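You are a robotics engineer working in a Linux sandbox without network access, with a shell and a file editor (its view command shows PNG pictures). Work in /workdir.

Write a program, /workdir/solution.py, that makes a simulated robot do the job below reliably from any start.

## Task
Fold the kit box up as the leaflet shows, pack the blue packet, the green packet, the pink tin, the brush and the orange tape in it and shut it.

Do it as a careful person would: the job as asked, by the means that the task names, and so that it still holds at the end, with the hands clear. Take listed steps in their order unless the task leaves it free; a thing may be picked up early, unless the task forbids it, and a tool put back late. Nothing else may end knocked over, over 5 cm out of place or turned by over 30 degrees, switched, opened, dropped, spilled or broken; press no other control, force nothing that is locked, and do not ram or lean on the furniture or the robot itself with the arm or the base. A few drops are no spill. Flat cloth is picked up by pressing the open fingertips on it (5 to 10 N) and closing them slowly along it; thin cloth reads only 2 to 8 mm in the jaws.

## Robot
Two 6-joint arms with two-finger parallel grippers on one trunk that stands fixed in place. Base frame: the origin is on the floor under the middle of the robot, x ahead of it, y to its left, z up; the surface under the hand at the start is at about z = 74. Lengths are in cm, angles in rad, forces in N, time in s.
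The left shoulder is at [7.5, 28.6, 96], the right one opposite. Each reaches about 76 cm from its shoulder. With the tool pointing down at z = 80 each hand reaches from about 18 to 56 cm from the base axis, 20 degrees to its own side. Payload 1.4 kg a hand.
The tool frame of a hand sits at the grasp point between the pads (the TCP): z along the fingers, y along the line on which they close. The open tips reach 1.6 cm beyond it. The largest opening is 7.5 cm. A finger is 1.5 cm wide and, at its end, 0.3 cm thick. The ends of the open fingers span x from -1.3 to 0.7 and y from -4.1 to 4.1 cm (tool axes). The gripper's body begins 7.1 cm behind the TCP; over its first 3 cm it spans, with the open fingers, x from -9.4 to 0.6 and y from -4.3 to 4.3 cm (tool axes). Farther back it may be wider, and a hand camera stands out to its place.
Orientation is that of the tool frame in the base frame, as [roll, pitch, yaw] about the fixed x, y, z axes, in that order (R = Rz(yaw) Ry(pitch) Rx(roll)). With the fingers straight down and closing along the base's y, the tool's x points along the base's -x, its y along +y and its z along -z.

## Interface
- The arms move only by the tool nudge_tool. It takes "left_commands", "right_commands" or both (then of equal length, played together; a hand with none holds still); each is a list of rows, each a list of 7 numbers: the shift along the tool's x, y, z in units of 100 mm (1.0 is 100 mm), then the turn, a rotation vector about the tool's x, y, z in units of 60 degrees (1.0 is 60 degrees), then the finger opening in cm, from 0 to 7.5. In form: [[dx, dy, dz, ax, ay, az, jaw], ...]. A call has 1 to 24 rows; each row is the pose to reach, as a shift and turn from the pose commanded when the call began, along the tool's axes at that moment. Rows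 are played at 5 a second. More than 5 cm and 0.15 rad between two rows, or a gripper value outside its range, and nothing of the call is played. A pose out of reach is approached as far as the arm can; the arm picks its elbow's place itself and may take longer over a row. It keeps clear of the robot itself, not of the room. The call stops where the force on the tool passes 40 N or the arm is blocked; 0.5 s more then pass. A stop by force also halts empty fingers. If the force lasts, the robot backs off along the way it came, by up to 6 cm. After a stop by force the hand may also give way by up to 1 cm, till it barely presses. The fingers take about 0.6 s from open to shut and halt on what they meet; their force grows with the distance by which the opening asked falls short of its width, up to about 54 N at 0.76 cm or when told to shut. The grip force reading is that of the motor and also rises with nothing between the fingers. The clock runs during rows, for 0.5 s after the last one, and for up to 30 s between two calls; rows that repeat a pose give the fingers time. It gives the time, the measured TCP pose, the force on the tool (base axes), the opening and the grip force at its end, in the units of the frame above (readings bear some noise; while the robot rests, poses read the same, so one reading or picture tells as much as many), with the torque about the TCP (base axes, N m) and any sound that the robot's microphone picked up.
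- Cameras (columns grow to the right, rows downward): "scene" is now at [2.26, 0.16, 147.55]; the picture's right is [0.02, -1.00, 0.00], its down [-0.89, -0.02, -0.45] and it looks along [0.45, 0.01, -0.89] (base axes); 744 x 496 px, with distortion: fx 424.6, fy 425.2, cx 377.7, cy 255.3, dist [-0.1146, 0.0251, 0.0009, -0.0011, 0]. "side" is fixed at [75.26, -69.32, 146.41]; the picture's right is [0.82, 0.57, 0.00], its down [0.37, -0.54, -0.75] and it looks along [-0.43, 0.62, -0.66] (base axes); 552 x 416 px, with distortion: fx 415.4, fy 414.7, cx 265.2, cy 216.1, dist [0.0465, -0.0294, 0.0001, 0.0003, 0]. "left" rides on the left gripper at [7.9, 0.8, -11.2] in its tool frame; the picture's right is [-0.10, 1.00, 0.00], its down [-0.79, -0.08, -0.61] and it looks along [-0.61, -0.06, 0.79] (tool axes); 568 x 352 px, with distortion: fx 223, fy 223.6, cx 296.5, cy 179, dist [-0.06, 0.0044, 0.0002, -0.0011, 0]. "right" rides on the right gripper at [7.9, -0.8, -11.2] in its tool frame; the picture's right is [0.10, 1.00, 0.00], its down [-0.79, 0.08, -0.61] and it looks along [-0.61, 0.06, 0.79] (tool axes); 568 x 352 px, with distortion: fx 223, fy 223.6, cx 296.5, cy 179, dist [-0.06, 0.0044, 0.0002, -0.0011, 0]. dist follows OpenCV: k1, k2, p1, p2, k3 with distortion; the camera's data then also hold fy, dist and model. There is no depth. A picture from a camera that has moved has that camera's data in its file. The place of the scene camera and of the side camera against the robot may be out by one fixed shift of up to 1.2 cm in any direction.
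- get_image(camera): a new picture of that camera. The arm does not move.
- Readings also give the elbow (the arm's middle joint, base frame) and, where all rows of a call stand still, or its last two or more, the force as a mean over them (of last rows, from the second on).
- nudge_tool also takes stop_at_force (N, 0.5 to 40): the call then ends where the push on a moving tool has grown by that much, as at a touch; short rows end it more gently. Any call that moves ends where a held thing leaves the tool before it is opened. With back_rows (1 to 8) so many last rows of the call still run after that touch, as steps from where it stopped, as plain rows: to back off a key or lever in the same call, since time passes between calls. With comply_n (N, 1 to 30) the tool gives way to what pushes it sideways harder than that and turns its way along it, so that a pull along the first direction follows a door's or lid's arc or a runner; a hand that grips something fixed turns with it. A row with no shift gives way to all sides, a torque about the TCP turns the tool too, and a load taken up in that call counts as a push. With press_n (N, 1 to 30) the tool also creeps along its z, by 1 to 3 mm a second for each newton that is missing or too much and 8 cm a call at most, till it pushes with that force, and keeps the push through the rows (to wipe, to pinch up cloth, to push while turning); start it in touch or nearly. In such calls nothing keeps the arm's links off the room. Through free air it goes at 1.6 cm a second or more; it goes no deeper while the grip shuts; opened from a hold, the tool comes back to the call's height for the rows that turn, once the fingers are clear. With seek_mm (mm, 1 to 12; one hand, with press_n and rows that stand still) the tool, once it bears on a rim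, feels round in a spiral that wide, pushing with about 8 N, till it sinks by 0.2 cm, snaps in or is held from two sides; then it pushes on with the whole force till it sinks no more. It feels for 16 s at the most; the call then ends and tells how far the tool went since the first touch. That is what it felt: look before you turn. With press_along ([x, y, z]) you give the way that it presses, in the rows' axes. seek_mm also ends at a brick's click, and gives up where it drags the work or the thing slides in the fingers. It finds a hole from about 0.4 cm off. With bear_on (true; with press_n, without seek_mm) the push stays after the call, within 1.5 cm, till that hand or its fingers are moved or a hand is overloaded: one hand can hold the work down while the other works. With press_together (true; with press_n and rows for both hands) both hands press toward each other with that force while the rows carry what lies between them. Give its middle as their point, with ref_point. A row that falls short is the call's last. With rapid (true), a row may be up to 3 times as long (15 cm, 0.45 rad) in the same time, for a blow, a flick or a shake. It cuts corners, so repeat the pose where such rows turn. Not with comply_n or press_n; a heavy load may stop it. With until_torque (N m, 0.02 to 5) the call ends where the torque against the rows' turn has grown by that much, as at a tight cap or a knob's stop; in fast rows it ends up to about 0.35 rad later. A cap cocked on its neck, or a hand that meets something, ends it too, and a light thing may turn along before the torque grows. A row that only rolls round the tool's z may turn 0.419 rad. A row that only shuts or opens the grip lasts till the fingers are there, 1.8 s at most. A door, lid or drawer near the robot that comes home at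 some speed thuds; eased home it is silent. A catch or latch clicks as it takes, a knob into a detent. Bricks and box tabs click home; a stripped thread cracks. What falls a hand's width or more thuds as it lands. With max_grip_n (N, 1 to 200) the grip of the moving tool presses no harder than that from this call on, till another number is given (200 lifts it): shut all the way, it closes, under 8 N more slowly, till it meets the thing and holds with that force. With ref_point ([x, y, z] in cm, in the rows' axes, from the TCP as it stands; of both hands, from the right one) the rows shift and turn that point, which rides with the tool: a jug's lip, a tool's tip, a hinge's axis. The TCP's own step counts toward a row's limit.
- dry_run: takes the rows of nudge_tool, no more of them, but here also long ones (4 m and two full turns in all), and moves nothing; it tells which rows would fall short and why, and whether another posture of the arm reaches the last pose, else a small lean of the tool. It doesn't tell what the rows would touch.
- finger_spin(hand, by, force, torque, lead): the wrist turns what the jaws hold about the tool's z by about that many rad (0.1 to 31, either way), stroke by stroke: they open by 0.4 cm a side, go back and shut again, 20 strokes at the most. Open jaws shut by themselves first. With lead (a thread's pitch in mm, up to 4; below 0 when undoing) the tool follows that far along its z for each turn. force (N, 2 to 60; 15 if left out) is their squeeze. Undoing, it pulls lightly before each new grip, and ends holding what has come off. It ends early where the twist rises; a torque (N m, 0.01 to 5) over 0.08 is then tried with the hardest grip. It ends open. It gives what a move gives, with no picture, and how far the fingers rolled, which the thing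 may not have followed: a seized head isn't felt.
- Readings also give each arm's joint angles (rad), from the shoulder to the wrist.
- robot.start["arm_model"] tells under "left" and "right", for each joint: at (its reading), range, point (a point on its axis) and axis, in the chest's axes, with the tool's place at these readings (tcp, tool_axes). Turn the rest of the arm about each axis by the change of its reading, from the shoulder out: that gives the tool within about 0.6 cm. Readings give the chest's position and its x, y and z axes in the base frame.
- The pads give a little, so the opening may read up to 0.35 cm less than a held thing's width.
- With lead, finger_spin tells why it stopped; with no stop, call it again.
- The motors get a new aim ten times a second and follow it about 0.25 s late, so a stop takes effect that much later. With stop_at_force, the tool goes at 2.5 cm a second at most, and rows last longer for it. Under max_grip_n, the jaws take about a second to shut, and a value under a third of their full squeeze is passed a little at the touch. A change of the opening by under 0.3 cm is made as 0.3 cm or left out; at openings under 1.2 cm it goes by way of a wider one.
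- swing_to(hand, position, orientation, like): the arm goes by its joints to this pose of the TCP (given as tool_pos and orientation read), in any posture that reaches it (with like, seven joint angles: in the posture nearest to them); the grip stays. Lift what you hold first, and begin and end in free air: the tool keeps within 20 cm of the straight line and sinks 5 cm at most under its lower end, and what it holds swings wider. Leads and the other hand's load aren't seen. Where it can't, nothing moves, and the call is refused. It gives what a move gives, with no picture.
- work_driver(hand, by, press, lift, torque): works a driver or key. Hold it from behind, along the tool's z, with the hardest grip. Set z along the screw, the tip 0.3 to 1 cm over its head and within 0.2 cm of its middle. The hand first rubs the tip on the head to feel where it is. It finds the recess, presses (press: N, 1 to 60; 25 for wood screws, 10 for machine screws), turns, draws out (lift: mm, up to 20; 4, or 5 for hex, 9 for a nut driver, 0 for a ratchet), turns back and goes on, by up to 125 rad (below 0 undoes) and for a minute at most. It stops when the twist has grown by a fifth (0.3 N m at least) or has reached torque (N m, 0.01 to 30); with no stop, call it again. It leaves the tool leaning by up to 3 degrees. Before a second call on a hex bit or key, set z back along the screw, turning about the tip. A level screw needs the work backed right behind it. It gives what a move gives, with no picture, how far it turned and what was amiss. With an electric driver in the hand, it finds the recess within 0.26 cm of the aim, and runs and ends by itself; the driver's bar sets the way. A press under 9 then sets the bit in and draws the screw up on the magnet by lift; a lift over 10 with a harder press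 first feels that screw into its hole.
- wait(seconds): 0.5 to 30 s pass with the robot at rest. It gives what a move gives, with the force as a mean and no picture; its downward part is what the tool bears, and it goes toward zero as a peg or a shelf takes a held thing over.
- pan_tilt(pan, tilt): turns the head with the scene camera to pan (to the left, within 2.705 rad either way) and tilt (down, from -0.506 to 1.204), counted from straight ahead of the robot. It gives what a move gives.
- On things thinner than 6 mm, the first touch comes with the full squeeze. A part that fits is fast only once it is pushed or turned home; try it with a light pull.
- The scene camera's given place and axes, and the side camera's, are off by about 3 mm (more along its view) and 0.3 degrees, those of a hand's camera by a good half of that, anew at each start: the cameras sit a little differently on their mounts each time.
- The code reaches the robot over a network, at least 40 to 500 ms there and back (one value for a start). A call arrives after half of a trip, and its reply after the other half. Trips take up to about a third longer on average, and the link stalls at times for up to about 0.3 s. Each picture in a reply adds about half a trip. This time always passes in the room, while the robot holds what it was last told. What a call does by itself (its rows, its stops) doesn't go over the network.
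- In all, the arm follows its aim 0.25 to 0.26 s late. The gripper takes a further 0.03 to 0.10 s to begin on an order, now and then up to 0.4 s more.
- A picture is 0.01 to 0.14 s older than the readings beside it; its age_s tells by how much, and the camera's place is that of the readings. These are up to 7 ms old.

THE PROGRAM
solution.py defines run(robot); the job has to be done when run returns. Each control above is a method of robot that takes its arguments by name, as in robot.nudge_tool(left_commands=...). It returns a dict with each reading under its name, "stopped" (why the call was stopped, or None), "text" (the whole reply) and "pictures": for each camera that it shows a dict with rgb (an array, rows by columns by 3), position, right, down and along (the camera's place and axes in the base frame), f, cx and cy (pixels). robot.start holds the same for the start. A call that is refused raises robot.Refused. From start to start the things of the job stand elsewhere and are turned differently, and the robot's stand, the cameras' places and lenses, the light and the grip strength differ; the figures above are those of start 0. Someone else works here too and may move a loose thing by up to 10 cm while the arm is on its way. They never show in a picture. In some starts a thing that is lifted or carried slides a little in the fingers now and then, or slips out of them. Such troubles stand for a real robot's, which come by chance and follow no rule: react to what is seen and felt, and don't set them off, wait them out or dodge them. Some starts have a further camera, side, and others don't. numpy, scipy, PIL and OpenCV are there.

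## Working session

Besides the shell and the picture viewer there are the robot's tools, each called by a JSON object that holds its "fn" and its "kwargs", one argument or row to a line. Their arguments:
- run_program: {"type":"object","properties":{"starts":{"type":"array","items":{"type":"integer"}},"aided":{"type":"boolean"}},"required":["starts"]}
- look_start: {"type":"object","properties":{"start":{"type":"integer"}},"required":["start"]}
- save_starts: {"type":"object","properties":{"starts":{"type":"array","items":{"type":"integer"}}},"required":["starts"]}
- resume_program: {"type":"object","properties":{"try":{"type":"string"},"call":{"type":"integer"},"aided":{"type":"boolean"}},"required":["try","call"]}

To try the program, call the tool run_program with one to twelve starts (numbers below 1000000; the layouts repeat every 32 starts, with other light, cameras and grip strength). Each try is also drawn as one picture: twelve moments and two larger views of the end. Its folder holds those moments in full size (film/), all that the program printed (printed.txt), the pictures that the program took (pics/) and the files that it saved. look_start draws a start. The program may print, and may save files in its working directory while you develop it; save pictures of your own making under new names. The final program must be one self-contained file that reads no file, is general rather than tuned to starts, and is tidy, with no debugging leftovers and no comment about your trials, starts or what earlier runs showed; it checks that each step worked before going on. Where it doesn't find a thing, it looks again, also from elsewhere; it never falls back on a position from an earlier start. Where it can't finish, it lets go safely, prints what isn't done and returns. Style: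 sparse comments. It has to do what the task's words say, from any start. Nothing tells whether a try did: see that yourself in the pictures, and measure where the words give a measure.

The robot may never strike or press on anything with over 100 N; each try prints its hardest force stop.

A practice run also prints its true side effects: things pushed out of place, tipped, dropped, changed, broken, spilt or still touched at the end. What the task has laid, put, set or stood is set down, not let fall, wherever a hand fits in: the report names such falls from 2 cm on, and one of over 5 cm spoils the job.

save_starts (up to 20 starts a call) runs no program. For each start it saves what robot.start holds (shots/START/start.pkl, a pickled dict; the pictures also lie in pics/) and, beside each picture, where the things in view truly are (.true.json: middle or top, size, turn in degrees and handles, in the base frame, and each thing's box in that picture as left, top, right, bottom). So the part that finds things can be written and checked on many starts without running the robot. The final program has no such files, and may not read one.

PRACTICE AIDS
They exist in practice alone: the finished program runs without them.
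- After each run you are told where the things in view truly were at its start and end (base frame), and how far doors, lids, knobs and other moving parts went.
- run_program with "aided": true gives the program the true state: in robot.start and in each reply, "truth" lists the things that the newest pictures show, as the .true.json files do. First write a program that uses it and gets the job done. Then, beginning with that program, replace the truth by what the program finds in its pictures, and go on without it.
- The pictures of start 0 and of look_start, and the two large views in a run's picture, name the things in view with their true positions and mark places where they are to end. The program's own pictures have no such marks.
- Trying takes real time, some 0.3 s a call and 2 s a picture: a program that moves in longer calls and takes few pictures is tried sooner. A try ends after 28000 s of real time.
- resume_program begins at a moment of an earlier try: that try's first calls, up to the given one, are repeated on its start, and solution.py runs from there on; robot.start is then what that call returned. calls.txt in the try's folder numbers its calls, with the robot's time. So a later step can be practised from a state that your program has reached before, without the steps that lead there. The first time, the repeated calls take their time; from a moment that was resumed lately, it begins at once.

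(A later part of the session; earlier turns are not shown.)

```bash
cd /workdir; cat src/h_fold.py
```

```text
# ---------------------------------------------------------------- folding

SIDES, WINGS, EARS = ['side+', 'side-'], ['wing+', 'wing-'], ['back ear+', 'back ear-', 'front ear+', 'front ear-']


class Folder(Eyes):
    """Folds the blank up into an open box."""

    def plan(self, stroke, skip=(), others=None, hands=HANDS, paired=False):
        return self.choose(stroke.moved(*placement(self.box.pose)), self.obstacles(skip), others, hands, paired and others is not None)

    def approach(self, make, skip=(), plan=None, others=None, hands=HANDS):
        """Go to a stroke's first waypoint and look from there; gives its waypoints as the box then lies."""
        for attempt in range(3):
            plan = plan or self.plan(make(), skip, others, hands)
            if plan.margin < -.6:
                raise Trouble('no posture for the stroke')
            self.begin(plan)
            before = self.box.rims(), self.box.pose.copy()
            self.look(plan.hand)
            if norm(self.box.world(self.box.rims()) - self.box.world(*before)).max() < 1.5:
                return plan, self.again(plan, make())
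            plan = None
        raise Trouble('the box keeps moving')

    def again(self, plan, stroke):
        return stroke.moved(*placement(self.box.pose)).keys(plan.index)

    def ease(self, strokes, poses):
        """For each pose of the box: the margin that the best alternative of the hardest stroke has."""
        R, t = spin(EZ, poses[:, 2])[:, None, None], np.c_[poses[:, :2], np.full(len(poses), TABLE)][:, None, None]
        worst = np.full(len(poses), 9.)
        for s in strokes:
            tip, tool, force, best = turned(R, s.tip) + t, R @ s.R, turned(R, s.force), np.full(len(poses), -9.)
            jaw = np.broadcast_to(s.jaw, tip.shape[:-1])
            for side in {1, -1} - {-np.sign(s.end[0] * np.cos(self.box.pose[2]))}:
                q, spare, forearm = posture(side, tip, tool)
                *aim, twist = strained(tip, tool, force)
                margin = np.minimum.reduce([spare - 1, posture(side, *aim)[1] - 1, (.24 - twist) * 40]).min(2)
                margin = np.minimum(margin, np.minimum(2 * floor_gap(tip, tool, jaw).min(2) + 1, (1.3 - abs(np.diff(q, axis=2)).max((2, 3))) * 6))
                margin = np.minimum(margin, self.room.footing(tip, tool, jaw, force))
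                k = margin > -3
                balls = covering(tip[k], tool[k], jaw[k], forearm[k])
                margin[k] = np.minimum(margin[k], np.minimum(2 * plate_gap(balls) - .8, self.room.gap(balls)).min(1, initial=9))
                best = np.maximum(best, margin.max(1))
            worst = np.minimum(worst, best)
        return worst

    def contents(self):
        return [name for name, pose in self.room.items.items() if (abs(self.box.local(pose * vec(1, 1, 0))[:2]) < (10, 9)).all()]

    def handles(self):
        return [n for n in ('side+', 'side-', 'front') if self.box.angle[n] > 55 and (n != 'front' or self.tucked)]

    def suit(self, *strokes):
        """Slide the box to where the strokes can be played, unless they can where it is."""
        for attempt in range(3):
            here = self.ease(strokes, self.box.pose[None])[0]
            if here > .6 - .3 * attempt:
                return
            steps = np.array(grid(np.arange(-12, 13, 2), np.arange(-9, 10, 3), np.arange(-24, 25, 8) * DEG if self.handles() else [0])).T
            poses, rims = self.box.pose + steps, self.box.rims()
            room = np.array([self.room.fit(self.box.world(rims, pose), pose, self.contents()) for pose in poses])
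            way = norm(steps * vec(1, 1, 20))
            keep = np.argsort(way + 1e3 * (room < min(0., room[way.argmin()])))[:(room >= min(0., room[way.argmin()])).sum()][:260]
            ease = self.ease(strokes, poses[keep])
            astray = np.hypot(poses[keep, 1] + 2 * np.cos(poses[keep, 2]), 20 * wrap(poses[keep, 2], np.pi))
            i = (np.exp(1.5 - ease) + way[keep] / 16 + astray / 20 + .5 * np.exp(-room[keep])).argmin()
            if ease[i] < here + .3:
                return
            self.release()
            self.slide(poses[keep[i]])

    def slide(self, goal):
        start, (R1, t1) = self.box.pose.copy(), placement(goal)

        def stroke():
            R0, t0 = placement(self.box.pose)
            if self.handles():
                tip, R, rock = (np.concatenate(a) for a in zip(*[handle_keys(self.box, n) for n in self.handles()]))
                jaw, shut, cost, press, drag = 4., 0., abs(rock) / 30, 0 * EZ, 0 * EZ
            else:
                tools = leanings(20, 20, 8)
                u, v, j = grid((-4, 0, 4), (2, 7), range(len(tools)))
                tip, R = np.c_[u, v, 0 * u + CARD], tools[j.astype(int)]
                jaw = shut = 6.
                cost, press = 30 * abs(R[:, 2, 1]) + abs(u) / 4 + abs(v - 7) / 5, -6 * EZ
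                drag = 3.3 * R0.T @ unit(t1 - t0 + 1e-6)
            end, Q = (tip @ R1.T + t1 - t0) @ R0, R0.T @ R1 @ R
            return Stroke([key(tip + 6 * EZ, R, jaw), key(tip, R, jaw), key(tip, R, shut, press + drag), key(end, Q, shut, press + drag),
                           key(end, Q, shut, press), key(end, Q, jaw), key(end + 6 * EZ, Q, jaw)], cost)

        plan, keys = self.approach(stroke, skip=['side+', 'side-', 'front ear+', 'front ear-'] + family('front') if self.handles() else NAMES)
        self.move(plan.arm, keys[:2])
        if self.handles() and self.grip(plan.arm, 0) < .08:
            raise Trouble('missed the wall')
        self.move(plan.arm, keys[2:], step=1.5)
        old, riding = Box(self.box.pose), {name: self.room.items.pop(name) for name in self.contents()}
        self.box.pose = np.array(goal)
        self.look(plan.hand, 4)
        for name, pose in riding.items():
            self.room.items.setdefault(name, vec(*self.box.world(old.local(pose * vec(1, 1, 0)))[:2], pose[2] + self.box.pose[2] - old.pose[2]))
        self.log('slide', plan, start, goal)

    def pinch(self, name):
        self.release()
        plan, keys = self.approach(lambda: pinch_stroke(self.box, name), family(name))
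        arm, out, before = plan.arm, placement(self.box.pose)[0] @ PANELS[name].out, free_edge(self.box, name)[1]
        self.move(arm, keys[:2])
        self.move(arm, keys[2:4], step=1.)
        self.move(arm, keys[4:5], step=.5, hold=2, max_grip_n=29)
        held = arm.width, arm.squeeze
        self.move(arm, keys[5:], step=1.5)
        end = arm.width, arm.squeeze
        tip, R = arm.planned()
        self.move(arm, [key(tip, R, arm.jaw, -3 * EZ)], hold=0)
        self.move(arm, [key(tip + .9 * out + .5 * EZ, R, min(7.5, arm.width + 2.2))], max_grip_n=200)
        self.move(arm, [key(tip + 2.5 * EZ + out, R, 7.5), key(keys[0][0] + EZ, keys[0][1], 7.5)])
        if name == 'inner':
            self.expect('top', self.box.angle['top'] + 3, 4)
        self.expect(name, self.box.angle[name] + (3 if name == 'inner' else 12), 5 if name == 'inner' else 9)
        self.look(plan.hand)
        self.log('pinch', plan, name, plan.stroke.top, vec(*held, *end))
        if free_edge(self.box, name)[1] < before + 4:
            self.failures.append(plan)

    def capture(self, arm, keys):
        self.move(arm, keys[:2])
        self.move(arm, keys[2:4], step=1.)
        self.grip(arm, 0)
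        self.move(arm, keys[4:5], step=1.)
        if arm.width < .08:
            raise Trouble('the panel is not between the fingers')

    def roll(self, name, plan):
        plan, keys = self.approach(lambda: roll_stroke(self.box, name), family(name), plan)
        self.capture(plan.arm, keys)
        self.move(plan.arm, keys[5:8], step=1.5)
        held = plan.arm.width
        self.move(plan.arm, keys[8:])
        self.expect(name, max(self.box.angle[name], sprung(plan.stroke.top[0])))
        self.look(plan.hand)
        self.log('roll', plan, name, plan.stroke.top, held)

    def flatten(self, name):
        self.suit(flatten_stroke(self.box, name, True))
        plan, keys = self.held(lambda: flatten_stroke(self.box, name), family(name), 16, PANELS[name].crease * EY)
        self.move(plan.arm, keys[:2])
        self.move(plan.arm, keys[2:9], step=1.)
        self.move(plan.arm, keys[9:])
        for each in family(name):
            self.expect(each, *((89, 5) if each == name else (-20, 20)))
        self.look(plan.hand)
        self.log('flatten', plan, name)

    def persist(self, what, done, step, tries, names=()):
        """Repeat a step until it shows as done."""
        self.failures = []
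        for attempt in range(tries):
            if done():
                return
            try:
                step()
            except (Trouble, self.robot.Refused) as trouble:
                print(f'{what}: {trouble}')
                self.failures += [self.last] * bool(self.last)
                for arm in sorted(self.arms.values(), key=lambda arm: arm.jaw + arm.width, reverse=True):
                    self.withdraw(arm)
                self.doubt.update(dict.fromkeys(names, 20.))
                self.review()
                self.log('review', None)
        if not done():
            raise Trouble(what + ' is not done')

    def fold(self, name, enough=74):
        def step():
            self.suit(*folding_strokes(self.box, name))
            plan = self.plan(roll_stroke(self.box, name), family(name)) if self.box.angle[name] > 6 else None
            if plan and plan.margin > -.3 and (plan.stroke.risk[0] < 3 or self.box.angle[name] > 30):
                self.roll(name, plan)
            else:
                self.pinch(name)
        self.persist('folding the ' + name, lambda: self.box.angle[name] > enough, step, 12, [name])

    def partners(self, make, skip, hold, around=(), paired=False):
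        """The plans for a stroke and for holding the box with the other hand meanwhile."""
        pairs = []
        for hand in HANDS:
            work = self.plan(make(), skip, hands=[hand])
            if work.margin > -.6:
                pairs.append((work, self.plan(hold(), around, work.balls(), [OTHER[hand]], paired)))
                if pairs[-1][1].margin < 1:
                    work = self.plan(make(), skip, pairs[-1][1].balls(), [hand], paired)
                    pairs.append((work, self.plan(hold(), around, work.balls(), [OTHER[hand]], paired)))
        pairs = [p for p in pairs if min(p[0].margin, p[1].margin) > -.6]
        if not pairs:
            raise Trouble('no postures for both hands')
        return min(pairs, key=lambda p: p[0].score + p[1].score)

    def bring(self, plan, make):
        """Like approach, but the other hand stays where it is."""
        if plan.margin < -.6:
            raise Trouble('no posture for the stroke')
        self.last = plan
        self.travel(plan.arm, plan.keys[0])
        self.look(plan.hand)
        return plan, self.again(plan, make())

    def held(self, make, skip, press, near):
        """Press the box down with one hand and bring the other to the start of a stroke."""
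        def hold():
            return hold_stroke(self.box, press, near)
        work, holder = self.partners(make, skip, hold)
        if holder.arm.force[2] > 1 - press or arm_gap(work.balls(), holder.arm.balls()).min() < 3:
            self.release()
            holder, keys = self.approach(hold, (), holder, work.balls(), [holder.hand])
            self.move(holder.arm, keys)
        return self.bring(work, make)

    def release(self):
        for arm in self.arms.values():
            if arm.force[2] < -1 and arm.jaw == 0 and arm.planned()[0][2] < TABLE + 4:
                tip, R = arm.planned()
                if arm.width > .08:
                    self.move(arm, [key(tip, R)])
                    self.grip(arm, 3.)
                self.move(arm, [key(tip, R, arm.jaw), key(vec(*tip[:2], TABLE + 7.5), R, arm.jaw)])

    def fold_ear(self, name, enough=79):
        def step():
            if self.ease([ear_stroke(self.box, name, True)], self.box.pose[None])[0] < 0:
                self.suit(ear_stroke(self.box, name, True))
            plan, keys = self.held(lambda: ear_stroke(self.box, name), family(PANELS[name].parent), 9, -1.2 * PANELS[name].crease[1] * EY)
            self.move(plan.arm, keys[:2])
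            if self.grip(plan.arm, 0) < .08:
                raise Trouble('missed the ear')
            self.move(plan.arm, keys[2:7])
            held = plan.arm.width
            self.move(plan.arm, keys[7:])
            self.expect(name, max(self.box.angle[name], sprung(plan.stroke.top[0])))
            self.look(plan.hand)
            self.log('ear', plan, name, plan.stroke.top, held)
        self.persist('folding the ' + name, lambda: self.box.angle[name] > enough, step, 6, [name])

    def raise_front(self):
        plan, keys = self.held(lambda: raise_stroke(self.box), family('front'), 16, 8 * EY)
        self.capture(plan.arm, keys)
        self.move(plan.arm, keys[5:7], step=1.5)
        self.move(plan.arm, keys[7:])
        for name, angle, doubt in (('front', 38, 15), ('top', 16, 8), ('inner', 7, 8)):
            self.expect(name, max(self.box.angle[name], angle), doubt)
        self.look(plan.hand)
        self.log('raise', plan)

    def tuck(self):
        plan, keys = self.held(lambda: tuck_stroke(self.box), family('front') + ['front ear+', 'front ear-'], 16, 8 * EY)
        arm, bias, (u, v, w) = plan.arm, 0., placement(self.box.pose)[0].T
        self.move(arm, keys[:2])
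        self.move(arm, keys[2:5])
        for tip, *rest in keys[5:7]:
            for again in range(3):
                self.move(arm, [key(tip + bias * v, *rest)], step=1.)
                miss = (tip - arm.pose()[0]) @ v
                if abs(miss) < .2:
                    break
                bias = np.clip(bias + miss, -1.5, 1.5)
        self.heard = ''
        self.move(arm, [key(tip + bias * v, *rest) for tip, *rest in keys[7:13]], step=1., hold=6, max_grip_n=200)
        tip, R = arm.pose()[0], keys[12][1]
        self.log('tuck', plan, bias, self.box.local(tip), arm.width, arm.squeeze)
        for rocking in range(6):
            if arm.width < 1.15:
                break
            self.move(arm, [key(tip, R, 0, up * EZ, moment * u) for moment, up in ((110, 3), (-90, -5), (0, 0))], step=.5)
            self.log('rock', plan, arm.width)
        foot = keys[12][0]
        for squeeze in (9, 12, 7, 15):
            if 'click' in self.heard or arm.width > 1.5:
                break
            self.move(arm, [key(arm.pose()[0], R)])
            self.grip(arm, 1.7)
            self.move(arm, [key(foot + 1.8 * EZ, R, 1.7)])
            self.grip(arm, 0, squeeze, hold=5)
            self.move(arm, [key(foot, R, 0, -(4 + 1.5 * squeeze) * EZ)], step=1., hold=4)
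            self.log('stroke', plan, squeeze, arm.width, self.box.local(arm.pose()[0]), arm.felt())
        self.move(arm, [key(arm.pose()[0], R)])
        self.grip(arm, arm.width + 1.8)
        self.move(arm, [key(foot + 7 * EZ, R, arm.jaw)])
        clicked = 'click' in self.heard
        for name, latched, loose in (('front', 90, 45), ('top', 80, 50), ('inner', 100, 33)):
            self.expect(name, *((latched, 6) if clicked else (loose, 20)))
        self.look(plan.hand)
        self.tucked = self.box.angle['front'] > 78 and free_edge(self.box, 'inner')[0][2] < 1.5
        self.log('tucked', plan, clicked, self.tucked)
        if self.tucked:
            for name in family('front') + SIDES + EARS[2:]:
                self.expect(name, {'top': 80., 'inner': 100.}.get(name, 90.), FIXED)

    def fold_front(self):
        def step():
            if self.box.angle['front'] > 30:
                return self.tuck()
            plan = self.plan(raise_stroke(self.box), family('front')) if free_edge(self.box, 'inner')[1] > 9 else None
            if plan and plan.margin > -.3 and plan.stroke.risk[0] < 3:
                return self.raise_front()
            self.pinch('inner')
        self.persist('rolling the front wall over', lambda: self.tucked, step, 12, family('front'))
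        self.release()

    def crease(self, name):
        """Stand a panel up and press its crease, so that it stays upright."""
        def step():
            self.fold(name, 60 if name in WINGS else 70)
            self.flatten(name)
            self.pressed.add(name)
        self.persist('creasing the ' + name, lambda: name in self.pressed and self.box.angle[name] > 82, step, 4, family(name))

    def fold_up(self):
        def easiest(names):
            return sorted(names, key=lambda name: -self.ease(folding_strokes(self.box, name), self.box.pose[None])[0])

        def sides():
            for name in easiest(SIDES):
                self.fold(name, 70)

        def flat():
            for name in SIDES:
                self.crease(name)

        def ears():
            self.persist('lifting the inner wall', lambda: free_edge(self.box, 'inner')[1] > 11, lambda: self.pinch('inner'), 9)
            self.suit(*[ear_stroke(self.box, name, True) for name in EARS])
            for name in EARS:
                self.fold_ear(name)

        def flaps():
            for name in easiest(WINGS):
                self.fold(name, 60)
            self.fold('flap', 48)

        def wings():
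            for name in WINGS:
                self.crease(name)
            self.release()

        return [('sides', sides), ('flat', flat), ('ears', ears), ('front', self.fold_front), ('flaps', flaps), ('wings', wings)]
```

```bash
cd /workdir; cat src/g_strokes.py
```

```text
# ---------------------------------------------------------------- strokes, in the box frame

CREASE = 35.                                             # N cm that a long crease resists with
SPAN = {'side': 7., 'wing': 3.5, 'flap': 5., 'inne': 2.4}


def free_edge(box, name):
    """The middle of a panel's free edge, and the panel's slope against the table in degrees."""
    panel, (R, t) = PANELS[name], panel_frames(box.angle)[name]
    out = R @ panel.out
    return R @ (panel.crease + panel.length * panel.out) + t, np.arctan2(out[2], out @ panel.out) / DEG


def rolled(panel, roll, rock, flip):
    """The tool with its pads along a crease: rolled about it from upright, and rocked in the pads' plane."""
    return spin(panel.axis, roll * DEG) @ spin(panel.out, rock * DEG) @ frame(-EZ, along(flip, panel.axis))


def stations(name, coarse):
    span = SPAN[name[:4]]
    return np.linspace(-span, span, 3 if coarse else 5), (1, -1), np.arange(-36, 37, 12 if coarse else 6)


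def pinch_stroke(box, name, coarse=False):
    """One fingertip presses down at the crease, the other clamps the panel's edge and takes it up as the hand rolls."""
    panel, (edge, slope) = PANELS[name], free_edge(box, name)
    t, flip, rock, top = grid(*stations(name, coarse), [32] if coarse else (26, 32, 37, 42))
    span = panel.length * np.cos(slope * DEG)
    crease = vec(*edge[:2], CARD) - span * panel.out + along(t, panel.axis)

    def at(roll, jaw, press=0., moment=0., pull=0., inward=0., lift=0.):
        R, press, wide = rolled(panel, roll, rock, flip), along(press + 0 * t, EZ), max(jaw, span - .5)
        corner = turned(R, along(.65 * np.clip(-8 * R[:, 2, 0], -1, 1), EX) + along(flip * (wide / 2 + .1), EY))
        return key(crease - inward * panel.out - corner + lift * EZ, R, jaw, -press - pull * panel.out, moment * panel.axis - cross(corner, press))

    jaw, last = span + 1.7, span - (1.3 if slope < 7 else 2.3)
    keys = [at(-3.5, jaw, inward=.9, lift=lift) for lift in (6, 1, 0)] + [at(-3.5, jaw, 20, -5 * jaw, inward=.9), at(-4, span - .55, 20, -5 * span, 2)]
    keys += [at(2, span - .9, 20, 12, 4), at(9, span - 1.3, 20, 28, 2), at(.6 * top, last, 18, CREASE + 5), at(top, last, 25 - .32 * top, CREASE + 10)]
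    return Stroke(keys, abs(t) / 100 + abs(rock) / 25 + (42 - top) / 14, top=top)


def capture_keys(box, name, t, flip, rock, lean):
    """Waypoints that bring a raised panel between the pads; and how deep it then lies."""
    panel, (edge, slope) = PANELS[name], free_edge(box, name)
    R, tilt = rolled(panel, -lean, rock, flip), spin(panel.axis, -lean * DEG)
    corner = .65 * abs(np.sin(rock * DEG))
    hover = .45 * (edge[2] > 1.7)
    depth = np.minimum(3., (edge[2] - hover - .3 * np.sin(lean * DEG)) / np.cos(lean * DEG) - corner)
    skew_angle = np.clip(90 - lean - slope, -20, 65)
    jaw = np.minimum(7.5, (depth + corner) * np.tan(abs(skew_angle) * DEG) + 2.4)
    outer = edge + along(t, panel.axis) - along(depth, tilt @ EZ)
    touch = -3. * EZ * (not hover)

    def at(opening, gap, force=0 * EZ, lift=0.):
        return key(outer + gap * panel.out - along(opening / 2, tilt @ panel.out) + along(lift, EZ), R, opening, force)

    return [at(jaw, 1.1, lift=depth + 2.5), at(jaw, 1.1, touch), at(jaw, -.2, touch), at(jaw - 1.8, -.2, touch)], depth, skew_angle


def capture_cost(depth, skew_angle, rock):
    return np.exp((skew_angle - 46) / 6) + np.exp((1.1 - depth) * 2.5) + abs(rock) / 60


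def roll_stroke(box, name, coarse=False):
    """Take a panel by its faces and roll it far over, so that it springs back to about upright."""
    panel, slope = PANELS[name], free_edge(box, name)[1]
    leans = np.minimum(coarse[:1] if coarse else (0, 8, 16, 24, 32, 40), max(0., 88 - slope))
    t, flip, rock, lean, top = grid(*stations(name, coarse), leans, (28,) if name == 'flap' else coarse[1:] if coarse else (30, 40, 48, 55, 61))
    keys, depth, skew_angle = capture_keys(box, name, t, flip, rock, lean)

    def at(roll, lift, load=1., jaw=0., back=0.):
        out = spin(panel.axis, roll * DEG) @ EZ
        offset = along(panel.length - depth + back, out) + lift * EZ
        force = -3 * load * EZ
        return key(panel.crease + along(t, panel.axis) + offset, rolled(panel, roll, rock, flip), jaw, force,
                   load * CREASE * panel.axis - cross(offset, force))

    keys += [at(-lean, .6, .8), at(top / 3 - lean / 2, .6), at(top * .7, .4), at(top, 0), at(top / 2, .2, .5),
             at(0 * top, .2, 0), at(0 * top, .2, 0, 3.), at(0 * top, 0, 0, 3., depth + 1.5)]
    risk = capture_cost(depth, skew_angle, rock)
    return Stroke(keys, risk + (top.max() - top) / 4, risk=risk, top=top + 90)


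def flatten_stroke(box, name, coarse=False):
    """The back of the shut fingers bears on an upright panel's edge and lays it flat onto its parent."""
    panel, start = PANELS[name], box.angle[name]
    t, flip, rock = grid(*stations(name, coarse))

    def at(angle, down, inward, gap=0., lift=0.):
        Q = rotv(panel.axis * angle * DEG)
        if angle < 110:
            tip = Q @ (panel.length * panel.out - CARD / 2 * EZ) + .6 * panel.out - .9 * EZ
        else:
            tip = Q @ ((panel.length - .9) * panel.out - CARD / 2 * EZ) + .3 * panel.out
        tip = panel.crease + tip + along(t, panel.axis) + along(lift + .5 * abs(np.sin(rock * DEG)), EZ) + gap * panel.out
        return key(tip, rolled(panel, 0, rock, flip), 0., -down * EZ - inward * panel.out)

    most = 20 if 'side' in name else 13
    keys = [at(start, 0, 0, 1, 5), at(start, 0, 0, 1), at(start, 0, 0), at(95, .3, 1.2), at(115, 1.2, 2.5), at(135, 4, 3.5),
            at(147, .65 * most, 4), at(160, most, 3), at(175, most, 2), at(150, 5, 1.5), at(115, 1, 1), at(88, 0, 0), at(88, 0, 0, .5, 5)]
    return Stroke(keys[::2] if coarse else keys, cost=abs(t) / 100 + abs(rock) / 30)


def folding_strokes(box, name):
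    """Coarse versions of what it takes to stand a panel up."""
    def at(angle):
        later = Box(box.pose)
        later.angle = {**box.angle, name: max(angle, box.angle[name])}
        return later
    first = [pinch_stroke(box, name, True), roll_stroke(at(24), name, (20, 30))] if box.angle[name] < 45 else []
    return first + [roll_stroke(at(60), name, (8, 58))]


def ear_stroke(box, name, coarse=False):
    """Take an ear of an upright side from above and turn it in."""
    panel, start = PANELS[name], box.angle[name]
    outward = np.sign(panel.crease[0]) * EX
    reach, flip, rock, end = grid((3.9, 4.5), (1, -1), (-14, -7, 0, 7, 14), [162 if start > -10 else 100] if coarse else (65, 100, 130, 150, 162, 170))

    def at(angle, side=88., jaw=0., lift=0.):
        R, t = panel_frames({**box.angle, panel.parent: side})[panel.parent]
        Q = R @ spin(panel.axis, (angle + 0 * reach) * DEG)
        tip = R @ panel.crease + t + turned(Q, along(reach, panel.out)) + (lift + .5) * EZ
        return key(tip, Q @ spin(EZ, rock * DEG) @ frame(-outward, along(flip, panel.out)), jaw)

    side = (box.angle[panel.parent] + 88) / 2
    keys = [at(start, side, 4., 5.), at(start, side, 4.)] + [at(start + (end - start) * k / 4) for k in range(5)]
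    rest = np.maximum(sprung(end), start)
    keys += [at((end + rest) / 2), at(rest, 94), at(rest, 92, 2.5), at(rest, 92, 2.5, 5.)]
    return Stroke(keys, abs(rock) / 30 + (170 - end) / 8 + 4.5 - reach, panel.out[1], top=end)


def hold_stroke(box, press, near):
    """Press the shut fingers on a panel that lies flat."""
    frames = panel_frames(box.angle)
    spots = [(u, v, CARD) for name, vs in (('front', [-12]), ('base', [-5, 0, 3, 5.5]), ('back', [11.7]), ('lid', [17, 22]))
             for v in vs for u in (-5, 0, 5) if frames[name][0][2, 2] > .995]
    spots, R = np.array(spots), leanings(30, 15, 12)
    i, j = (a.astype(int) for a in grid(range(len(spots)), range(len(R))))
    tip, R = spots[i], R[j]
    keys = [key(tip + 7 * EZ, R), key(tip + EZ, R), key(tip, R, 0, -press * EZ)]
    return Stroke(keys, cost=norm(tip - near) / 10 + 4 * (1 + R[:, 2, 2]) + (abs(tip[:, 1]) > 9) * press / 8)


def wall_point(front, slope, reach):
    """A point on the inner wall's outer face, given the front wall's and the inner wall's slopes."""
    def direction(angle):
        return vec(0, -np.cos(angle * DEG), np.sin(angle * DEG))
    return (PANELS['front'].crease + 5.05 * direction(front) + .7 * direction((front + slope) / 2) + reach * direction(slope)
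            + CARD / 2 * direction(slope - 90))


def raise_stroke(box, coarse=False):
    """Take the inner wall by its faces and stand the front wall up with it."""
    panel = PANELS['inner']
    t, flip, rock, lean = grid(*stations('inner', coarse), (35,) if coarse else (10, 20, 30, 38, 45))
    keys, depth, skew_angle = capture_keys(box, 'inner', t, flip, rock, lean)

    def at(front, slope, force, jaw=0., back=0.):
        slope = slope + 0 * t
        tip = np.array([wall_point(f, s, panel.length - d + b) for f, s, d, b in np.broadcast(front, slope, depth, back)])
        return key(tip + along(t, panel.axis), rolled(panel, slope - 90, rock, flip), jaw, force, .5 * CREASE * panel.axis * (jaw == 0))

    first = np.maximum(box.angle['front'], (90 - lean) / 2.2)
    keys += [at(first, 90 - lean, -1.5 * EZ), at(62, 92, vec(0, 1.5, -1.5)), at(92, 125, vec(0, 3.5, -2)),
             at(55, 78, 0 * EZ), at(55, 78, 0 * EZ, 3.), at(55, 78, 0 * EZ, 3., depth + 1.5)]
    risk = capture_cost(depth, skew_angle, rock)
    return Stroke(keys, risk, -1, risk=risk)


def tuck_stroke(box, coarse=False):
    """One fingertip rolls the inner wall over the ears while the other backs the front wall; then both squeeze."""
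    panel, front, slope = PANELS['inner'], box.angle['front'], free_edge(box, 'inner')[1]
    t, flip, rock = grid((-1.5, 0, 1.5), (1, -1), np.arange(-24, 25, 12 if coarse else 6))

    def at(front, slope, lean, inward=0., down=0., gap=0., lift=0.):
        tip = wall_point(front, slope, 4.1)
        normal = vec(0, np.sin(slope * DEG), np.cos(slope * DEG))
        closing = vec(0, np.cos(lean * DEG), np.sin(lean * DEG))
        jaw = 5.2 if slope < 170 else (tip[1] + 9.3 + 3 * np.cos(front * DEG)) / closing[1]
        middle = tip - gap * normal - (jaw / 2 + .15 * (slope < 200)) * closing + lift * EZ
        force = vec(0, inward, -down)
        return key(middle + along(t, panel.axis), rolled(panel, -lean, rock, flip), jaw, force, cross(tip - middle, force))

    keys = [at(front, slope, 28, gap=2, lift=5), at(front, slope, 28, gap=2), at(front, slope, 28)]
    keys += [at(front + (84 - front) * k, slope + (max(150, slope) - slope) * k, 28 - 6 * k, 2.5 * k ** .5, 4 * k ** 3) for k in (.25, .5, .75, 1)]
    keys += [at(*row) for row in ((86, 175, 18, 0, 7), (87, 195, 16, -1, 9), (88, 215, 12, 0, 9), (89, 235, 7, 1, 7), (90, 252, 3, 1, 4))]
    end = key(vec(0, -8.8, 1.4) + along(t, panel.axis), rolled(panel, 0 * t, rock, flip), 0.)
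    keys += [end, key(end[0] + 7 * EZ, end[1], 2.6)]
    return Stroke(keys, abs(t) / 5 + abs(rock) / 20, -1)


def handle_keys(box, name, coarse=False):
    """Alternatives for taking an upright wall from above."""
    panel = PANELS[name]
    t, flip, rock = grid(np.linspace(-5, 5, 3), (1, -1), np.arange(-30, 31, 15))
    slope = 90. if name == 'front' else (box.angle[name] + 88) / 2
    out = spin(panel.axis, slope * DEG) @ panel.out
    return panel.crease + along(t, panel.axis) + 2.8 * out - (name == 'front') * .35 * panel.out, rolled(panel, slope - 90, rock, flip), rock


def heading(slope):
    return along(np.cos(slope * DEG), EY) + along(np.sin(slope * DEG), EZ)


def lid_point(back, slope, reach, inward=0., across=0.):
    """A point so far along the lid from its hinge and so far from its middle plane."""
    return (PANELS['back'].crease + 5.05 * heading(back) + along(reach, heading(slope)) + along(inward, heading(slope + 90))
            + along(across, EX))


def lid_end(box):
    return lid_point(box.angle['back'], box.angle['back'] + box.angle['lid'], 17.35)


def scoop(lean, turn=0.):
    """The tool leans back from the lid, with the fingers' straight edge toward it."""
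    return spin(EX, -lean * DEG) @ spin(EZ, turn * DEG) @ frame(-EZ, -EY)


def lift_stroke(box):
    """Take a wing lightly, so that it can turn between the pads, and lift the lid with it."""
    side, reach, first, last, top = grid((1, -1), (7.5, 9.5), (-15, 0), (0, 10, 20, 30), (66, 76, 86))
    back, slope = box.angle['back'], box.angle['back'] + box.angle['lid']
    tilt = side * (np.where(side > 0, box.angle['wing+'], box.angle['wing-']) - 90)

    def at(share, load=0., jaw=0., away=0.):
        angle = slope + (top - slope) * share
        R = spin(EX, (first + (last - first) * share) * DEG) @ frame(-EZ, EY)
        tip = lid_point(back + .9 * (angle - slope), angle, reach, 2.2, 9.7 * side - 2.2 * np.sin(tilt * DEG))
        return key(tip - away * R[:, :, 2], R, jaw, load * (lid_point(0, angle, .8, 1) - lid_point(0, angle, 0)))

    keys = [at(0, 0, 3., 5), at(0, 0, 3.), at(0)] + [at(k, 2 + 1.5 * k) for k in (.2, .4, .6, .8, 1)]
    keys += [at(.7, 1), at(.4), at(.4, 0, 3.), at(.4, 0, 3., 6)]
    return Stroke(keys, (86 - top) / 8 + np.exp((top - last - 62) / 4) + abs(first) / 30, 1, top=top)


def push_stroke(box):
    """The shut fingers reach under the lid's end and push it over, till it is two thirds shut."""
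    t, first_lean, last_turn, last_lean = grid((-5, 0, 5), (25, 32, 40), (-80, -55, -30, 0, 30, 55, 80), (15, 25, 35))
    first = vec(box.angle['back'], box.angle['lid'])
    upright = vec(118, 0) + max(29, first[1]) * vec(-1, 1)
    depth = np.clip((lid_end(box)[2] - 1.8) / np.cos(first_lean * DEG), 1.5, 3.5)

    def at(back, lid, push=0., down=0., gap=0., lift=0.):
        slope = back + lid
        share = np.clip((slope - 45) / 100, 0, 1)
        lean = first_lean + (last_lean - first_lean) * share
        deep = depth + (5.5 - depth) * min(1., 1.5 * share) + max(0., slope - 118) / 10
        R = scoop(lean, last_turn * share)
        under = lid_point(back, slope, 17.35, -.15, t) + along(deep, R[:, :, 2])
        corner = np.where((slope < 90 - lean)[:, None], under, lid_point(back, slope, 17.35 - deep, -.15, t))
        tip = corner - along(.65 * np.clip(4 * R[:, :, 0] @ heading(slope + 90), -1, 1), R[:, :, 0])
        inward = -heading(slope) * np.clip((115 - slope) / 30, 0, 3) * (push > 0)
        return key(tip + gap * EY + lift * EZ, R, 0., push * heading(slope + 90) + inward - down * EZ)

    keys = [at(*first, gap=5, lift=6), at(*first, gap=5), at(*first, .1)]
    keys += [at(*(first + (upright - first) * k), 1.5 + k) for k in (.2, .4, .6, .8, 1)] + [at(*upright, 2.4)]
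    keys += [at(89, 46, 2.5, .5), at(89, 58, 2.5, 1), at(89, 58, gap=5, lift=4)]
    return Stroke(keys, abs(t) / 20 + abs(last_turn) / 120 + (40 - first_lean) / 15 + (35 - last_lean) / 60, 1)


def clasp_stroke(box):
    """In step with the push: hold the front wall, then lean out of the flap's way, still backing the wall, and leave."""
    t, flip, rock = grid((-5, 0, 5), (1, -1), np.arange(-20, 21, 10))
    R = rolled(PANELS['front'], 0 * t, rock, flip)
    tip = vec(0, -8.8, 2.8) + along(t, EX)
    keys = [key(tip + 6 * EZ, R, 3.), key(tip, R, 3.), key(tip, R)] + [key(tip, R, 0, -12 * EZ, -50 * EX)] * 5
    lean = spin(EX, 30 * DEG)
    tip, R = vec(0, -9.1, 3.3) + along(t, EX) + 1.05 * lean @ EY, lean @ R
    keys += [key(tip, R, 2.1)] * 2 + [key(tip + 4 * lean @ EZ - EY, R, 2.1), key(tip + 5 * EZ - 7 * EY, R, 2.1)]
    return Stroke(keys, abs(t) / 15 + abs(rock) / 20, -1)


def cap_stroke(start, flap):
    """The open fingers straddle the lid's end: one bends the flap in behind the front wall, the other presses the lid home."""
    t, flip, rock, jaw = grid((-5, 0, 5), (1, -1), np.arange(-24, 25, 8), (4.4, 5.))
    rest, reach, taken = min(flap, 90.), 3.15, max(64., start + 2)

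    def astride(touch, end, lean, force, lift):
        middle = touch + along(end * jaw / 2, heading(lean)) + along(.65 * abs(np.sin(rock * DEG)) + lift, EZ)
        return key(middle + along(t, EX), rolled(PANELS['front'], -lean, rock, flip), jaw, force, cross(touch - middle, force))

    def bending(lid, flap, down=2., lift=0.):
        slope, normal = 88 + lid, heading(178 + lid + flap)
        lean = np.arcsin(reach * np.sin(flap * DEG) / jaw) / DEG + slope - 180
        touch = lid_point(88, slope, 17.35) + reach * heading(slope + flap) - CARD / 2 * normal
        return astride(touch, 1, lean, (flap - rest) * .45 / reach * normal - down * EZ, lift)

    def pressing(lid, lean, down, lift=0.):
        return astride(lid_point(88, 88 + lid, 14, -CARD / 2), -1, lean + 0 * t, -down * EZ, lift)

    keys = [bending(start, rest, 0, 5), bending(start, rest, 0, 2), bending(taken, rest)]
    keys += [bending(taken + (70 - taken) * k, rest + (108 - rest) * k, 1.) for k in (1 / 3, 2 / 3, 1)] + [bending(76, 106), bending(81, 101)]
    keys += [pressing(86, 12, 6), pressing(92, -5, 16), pressing(92, -5, 0), pressing(92, -5, 0, 7)]
    return Stroke(keys, abs(t) / 15 + abs(rock) / 20, -1)


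def prop_stroke():
    """The shut fingers stand on the table against the back wall."""
    t, flip, rock, lean = grid((-4, 0, 4), (1, -1), np.arange(-24, 25, 8), (12, 19))
    R = rolled(PANELS['front'], lean, rock, flip)
    tip = along(t, EX) + 9.7 * EY + along(.65 * abs(np.sin(rock * DEG)), EZ)
    keys = [key(tip + vec(0, 4, 9), R), key(tip + vec(0, 2.5, 1), R), key(tip + .7 * EZ, R), key(tip, R, 0, -18 * EZ)]
    return Stroke(keys + [key(tip, R), key(tip + vec(0, 3, 8), R)], abs(t) / 15 + abs(rock) / 20, 1)
```

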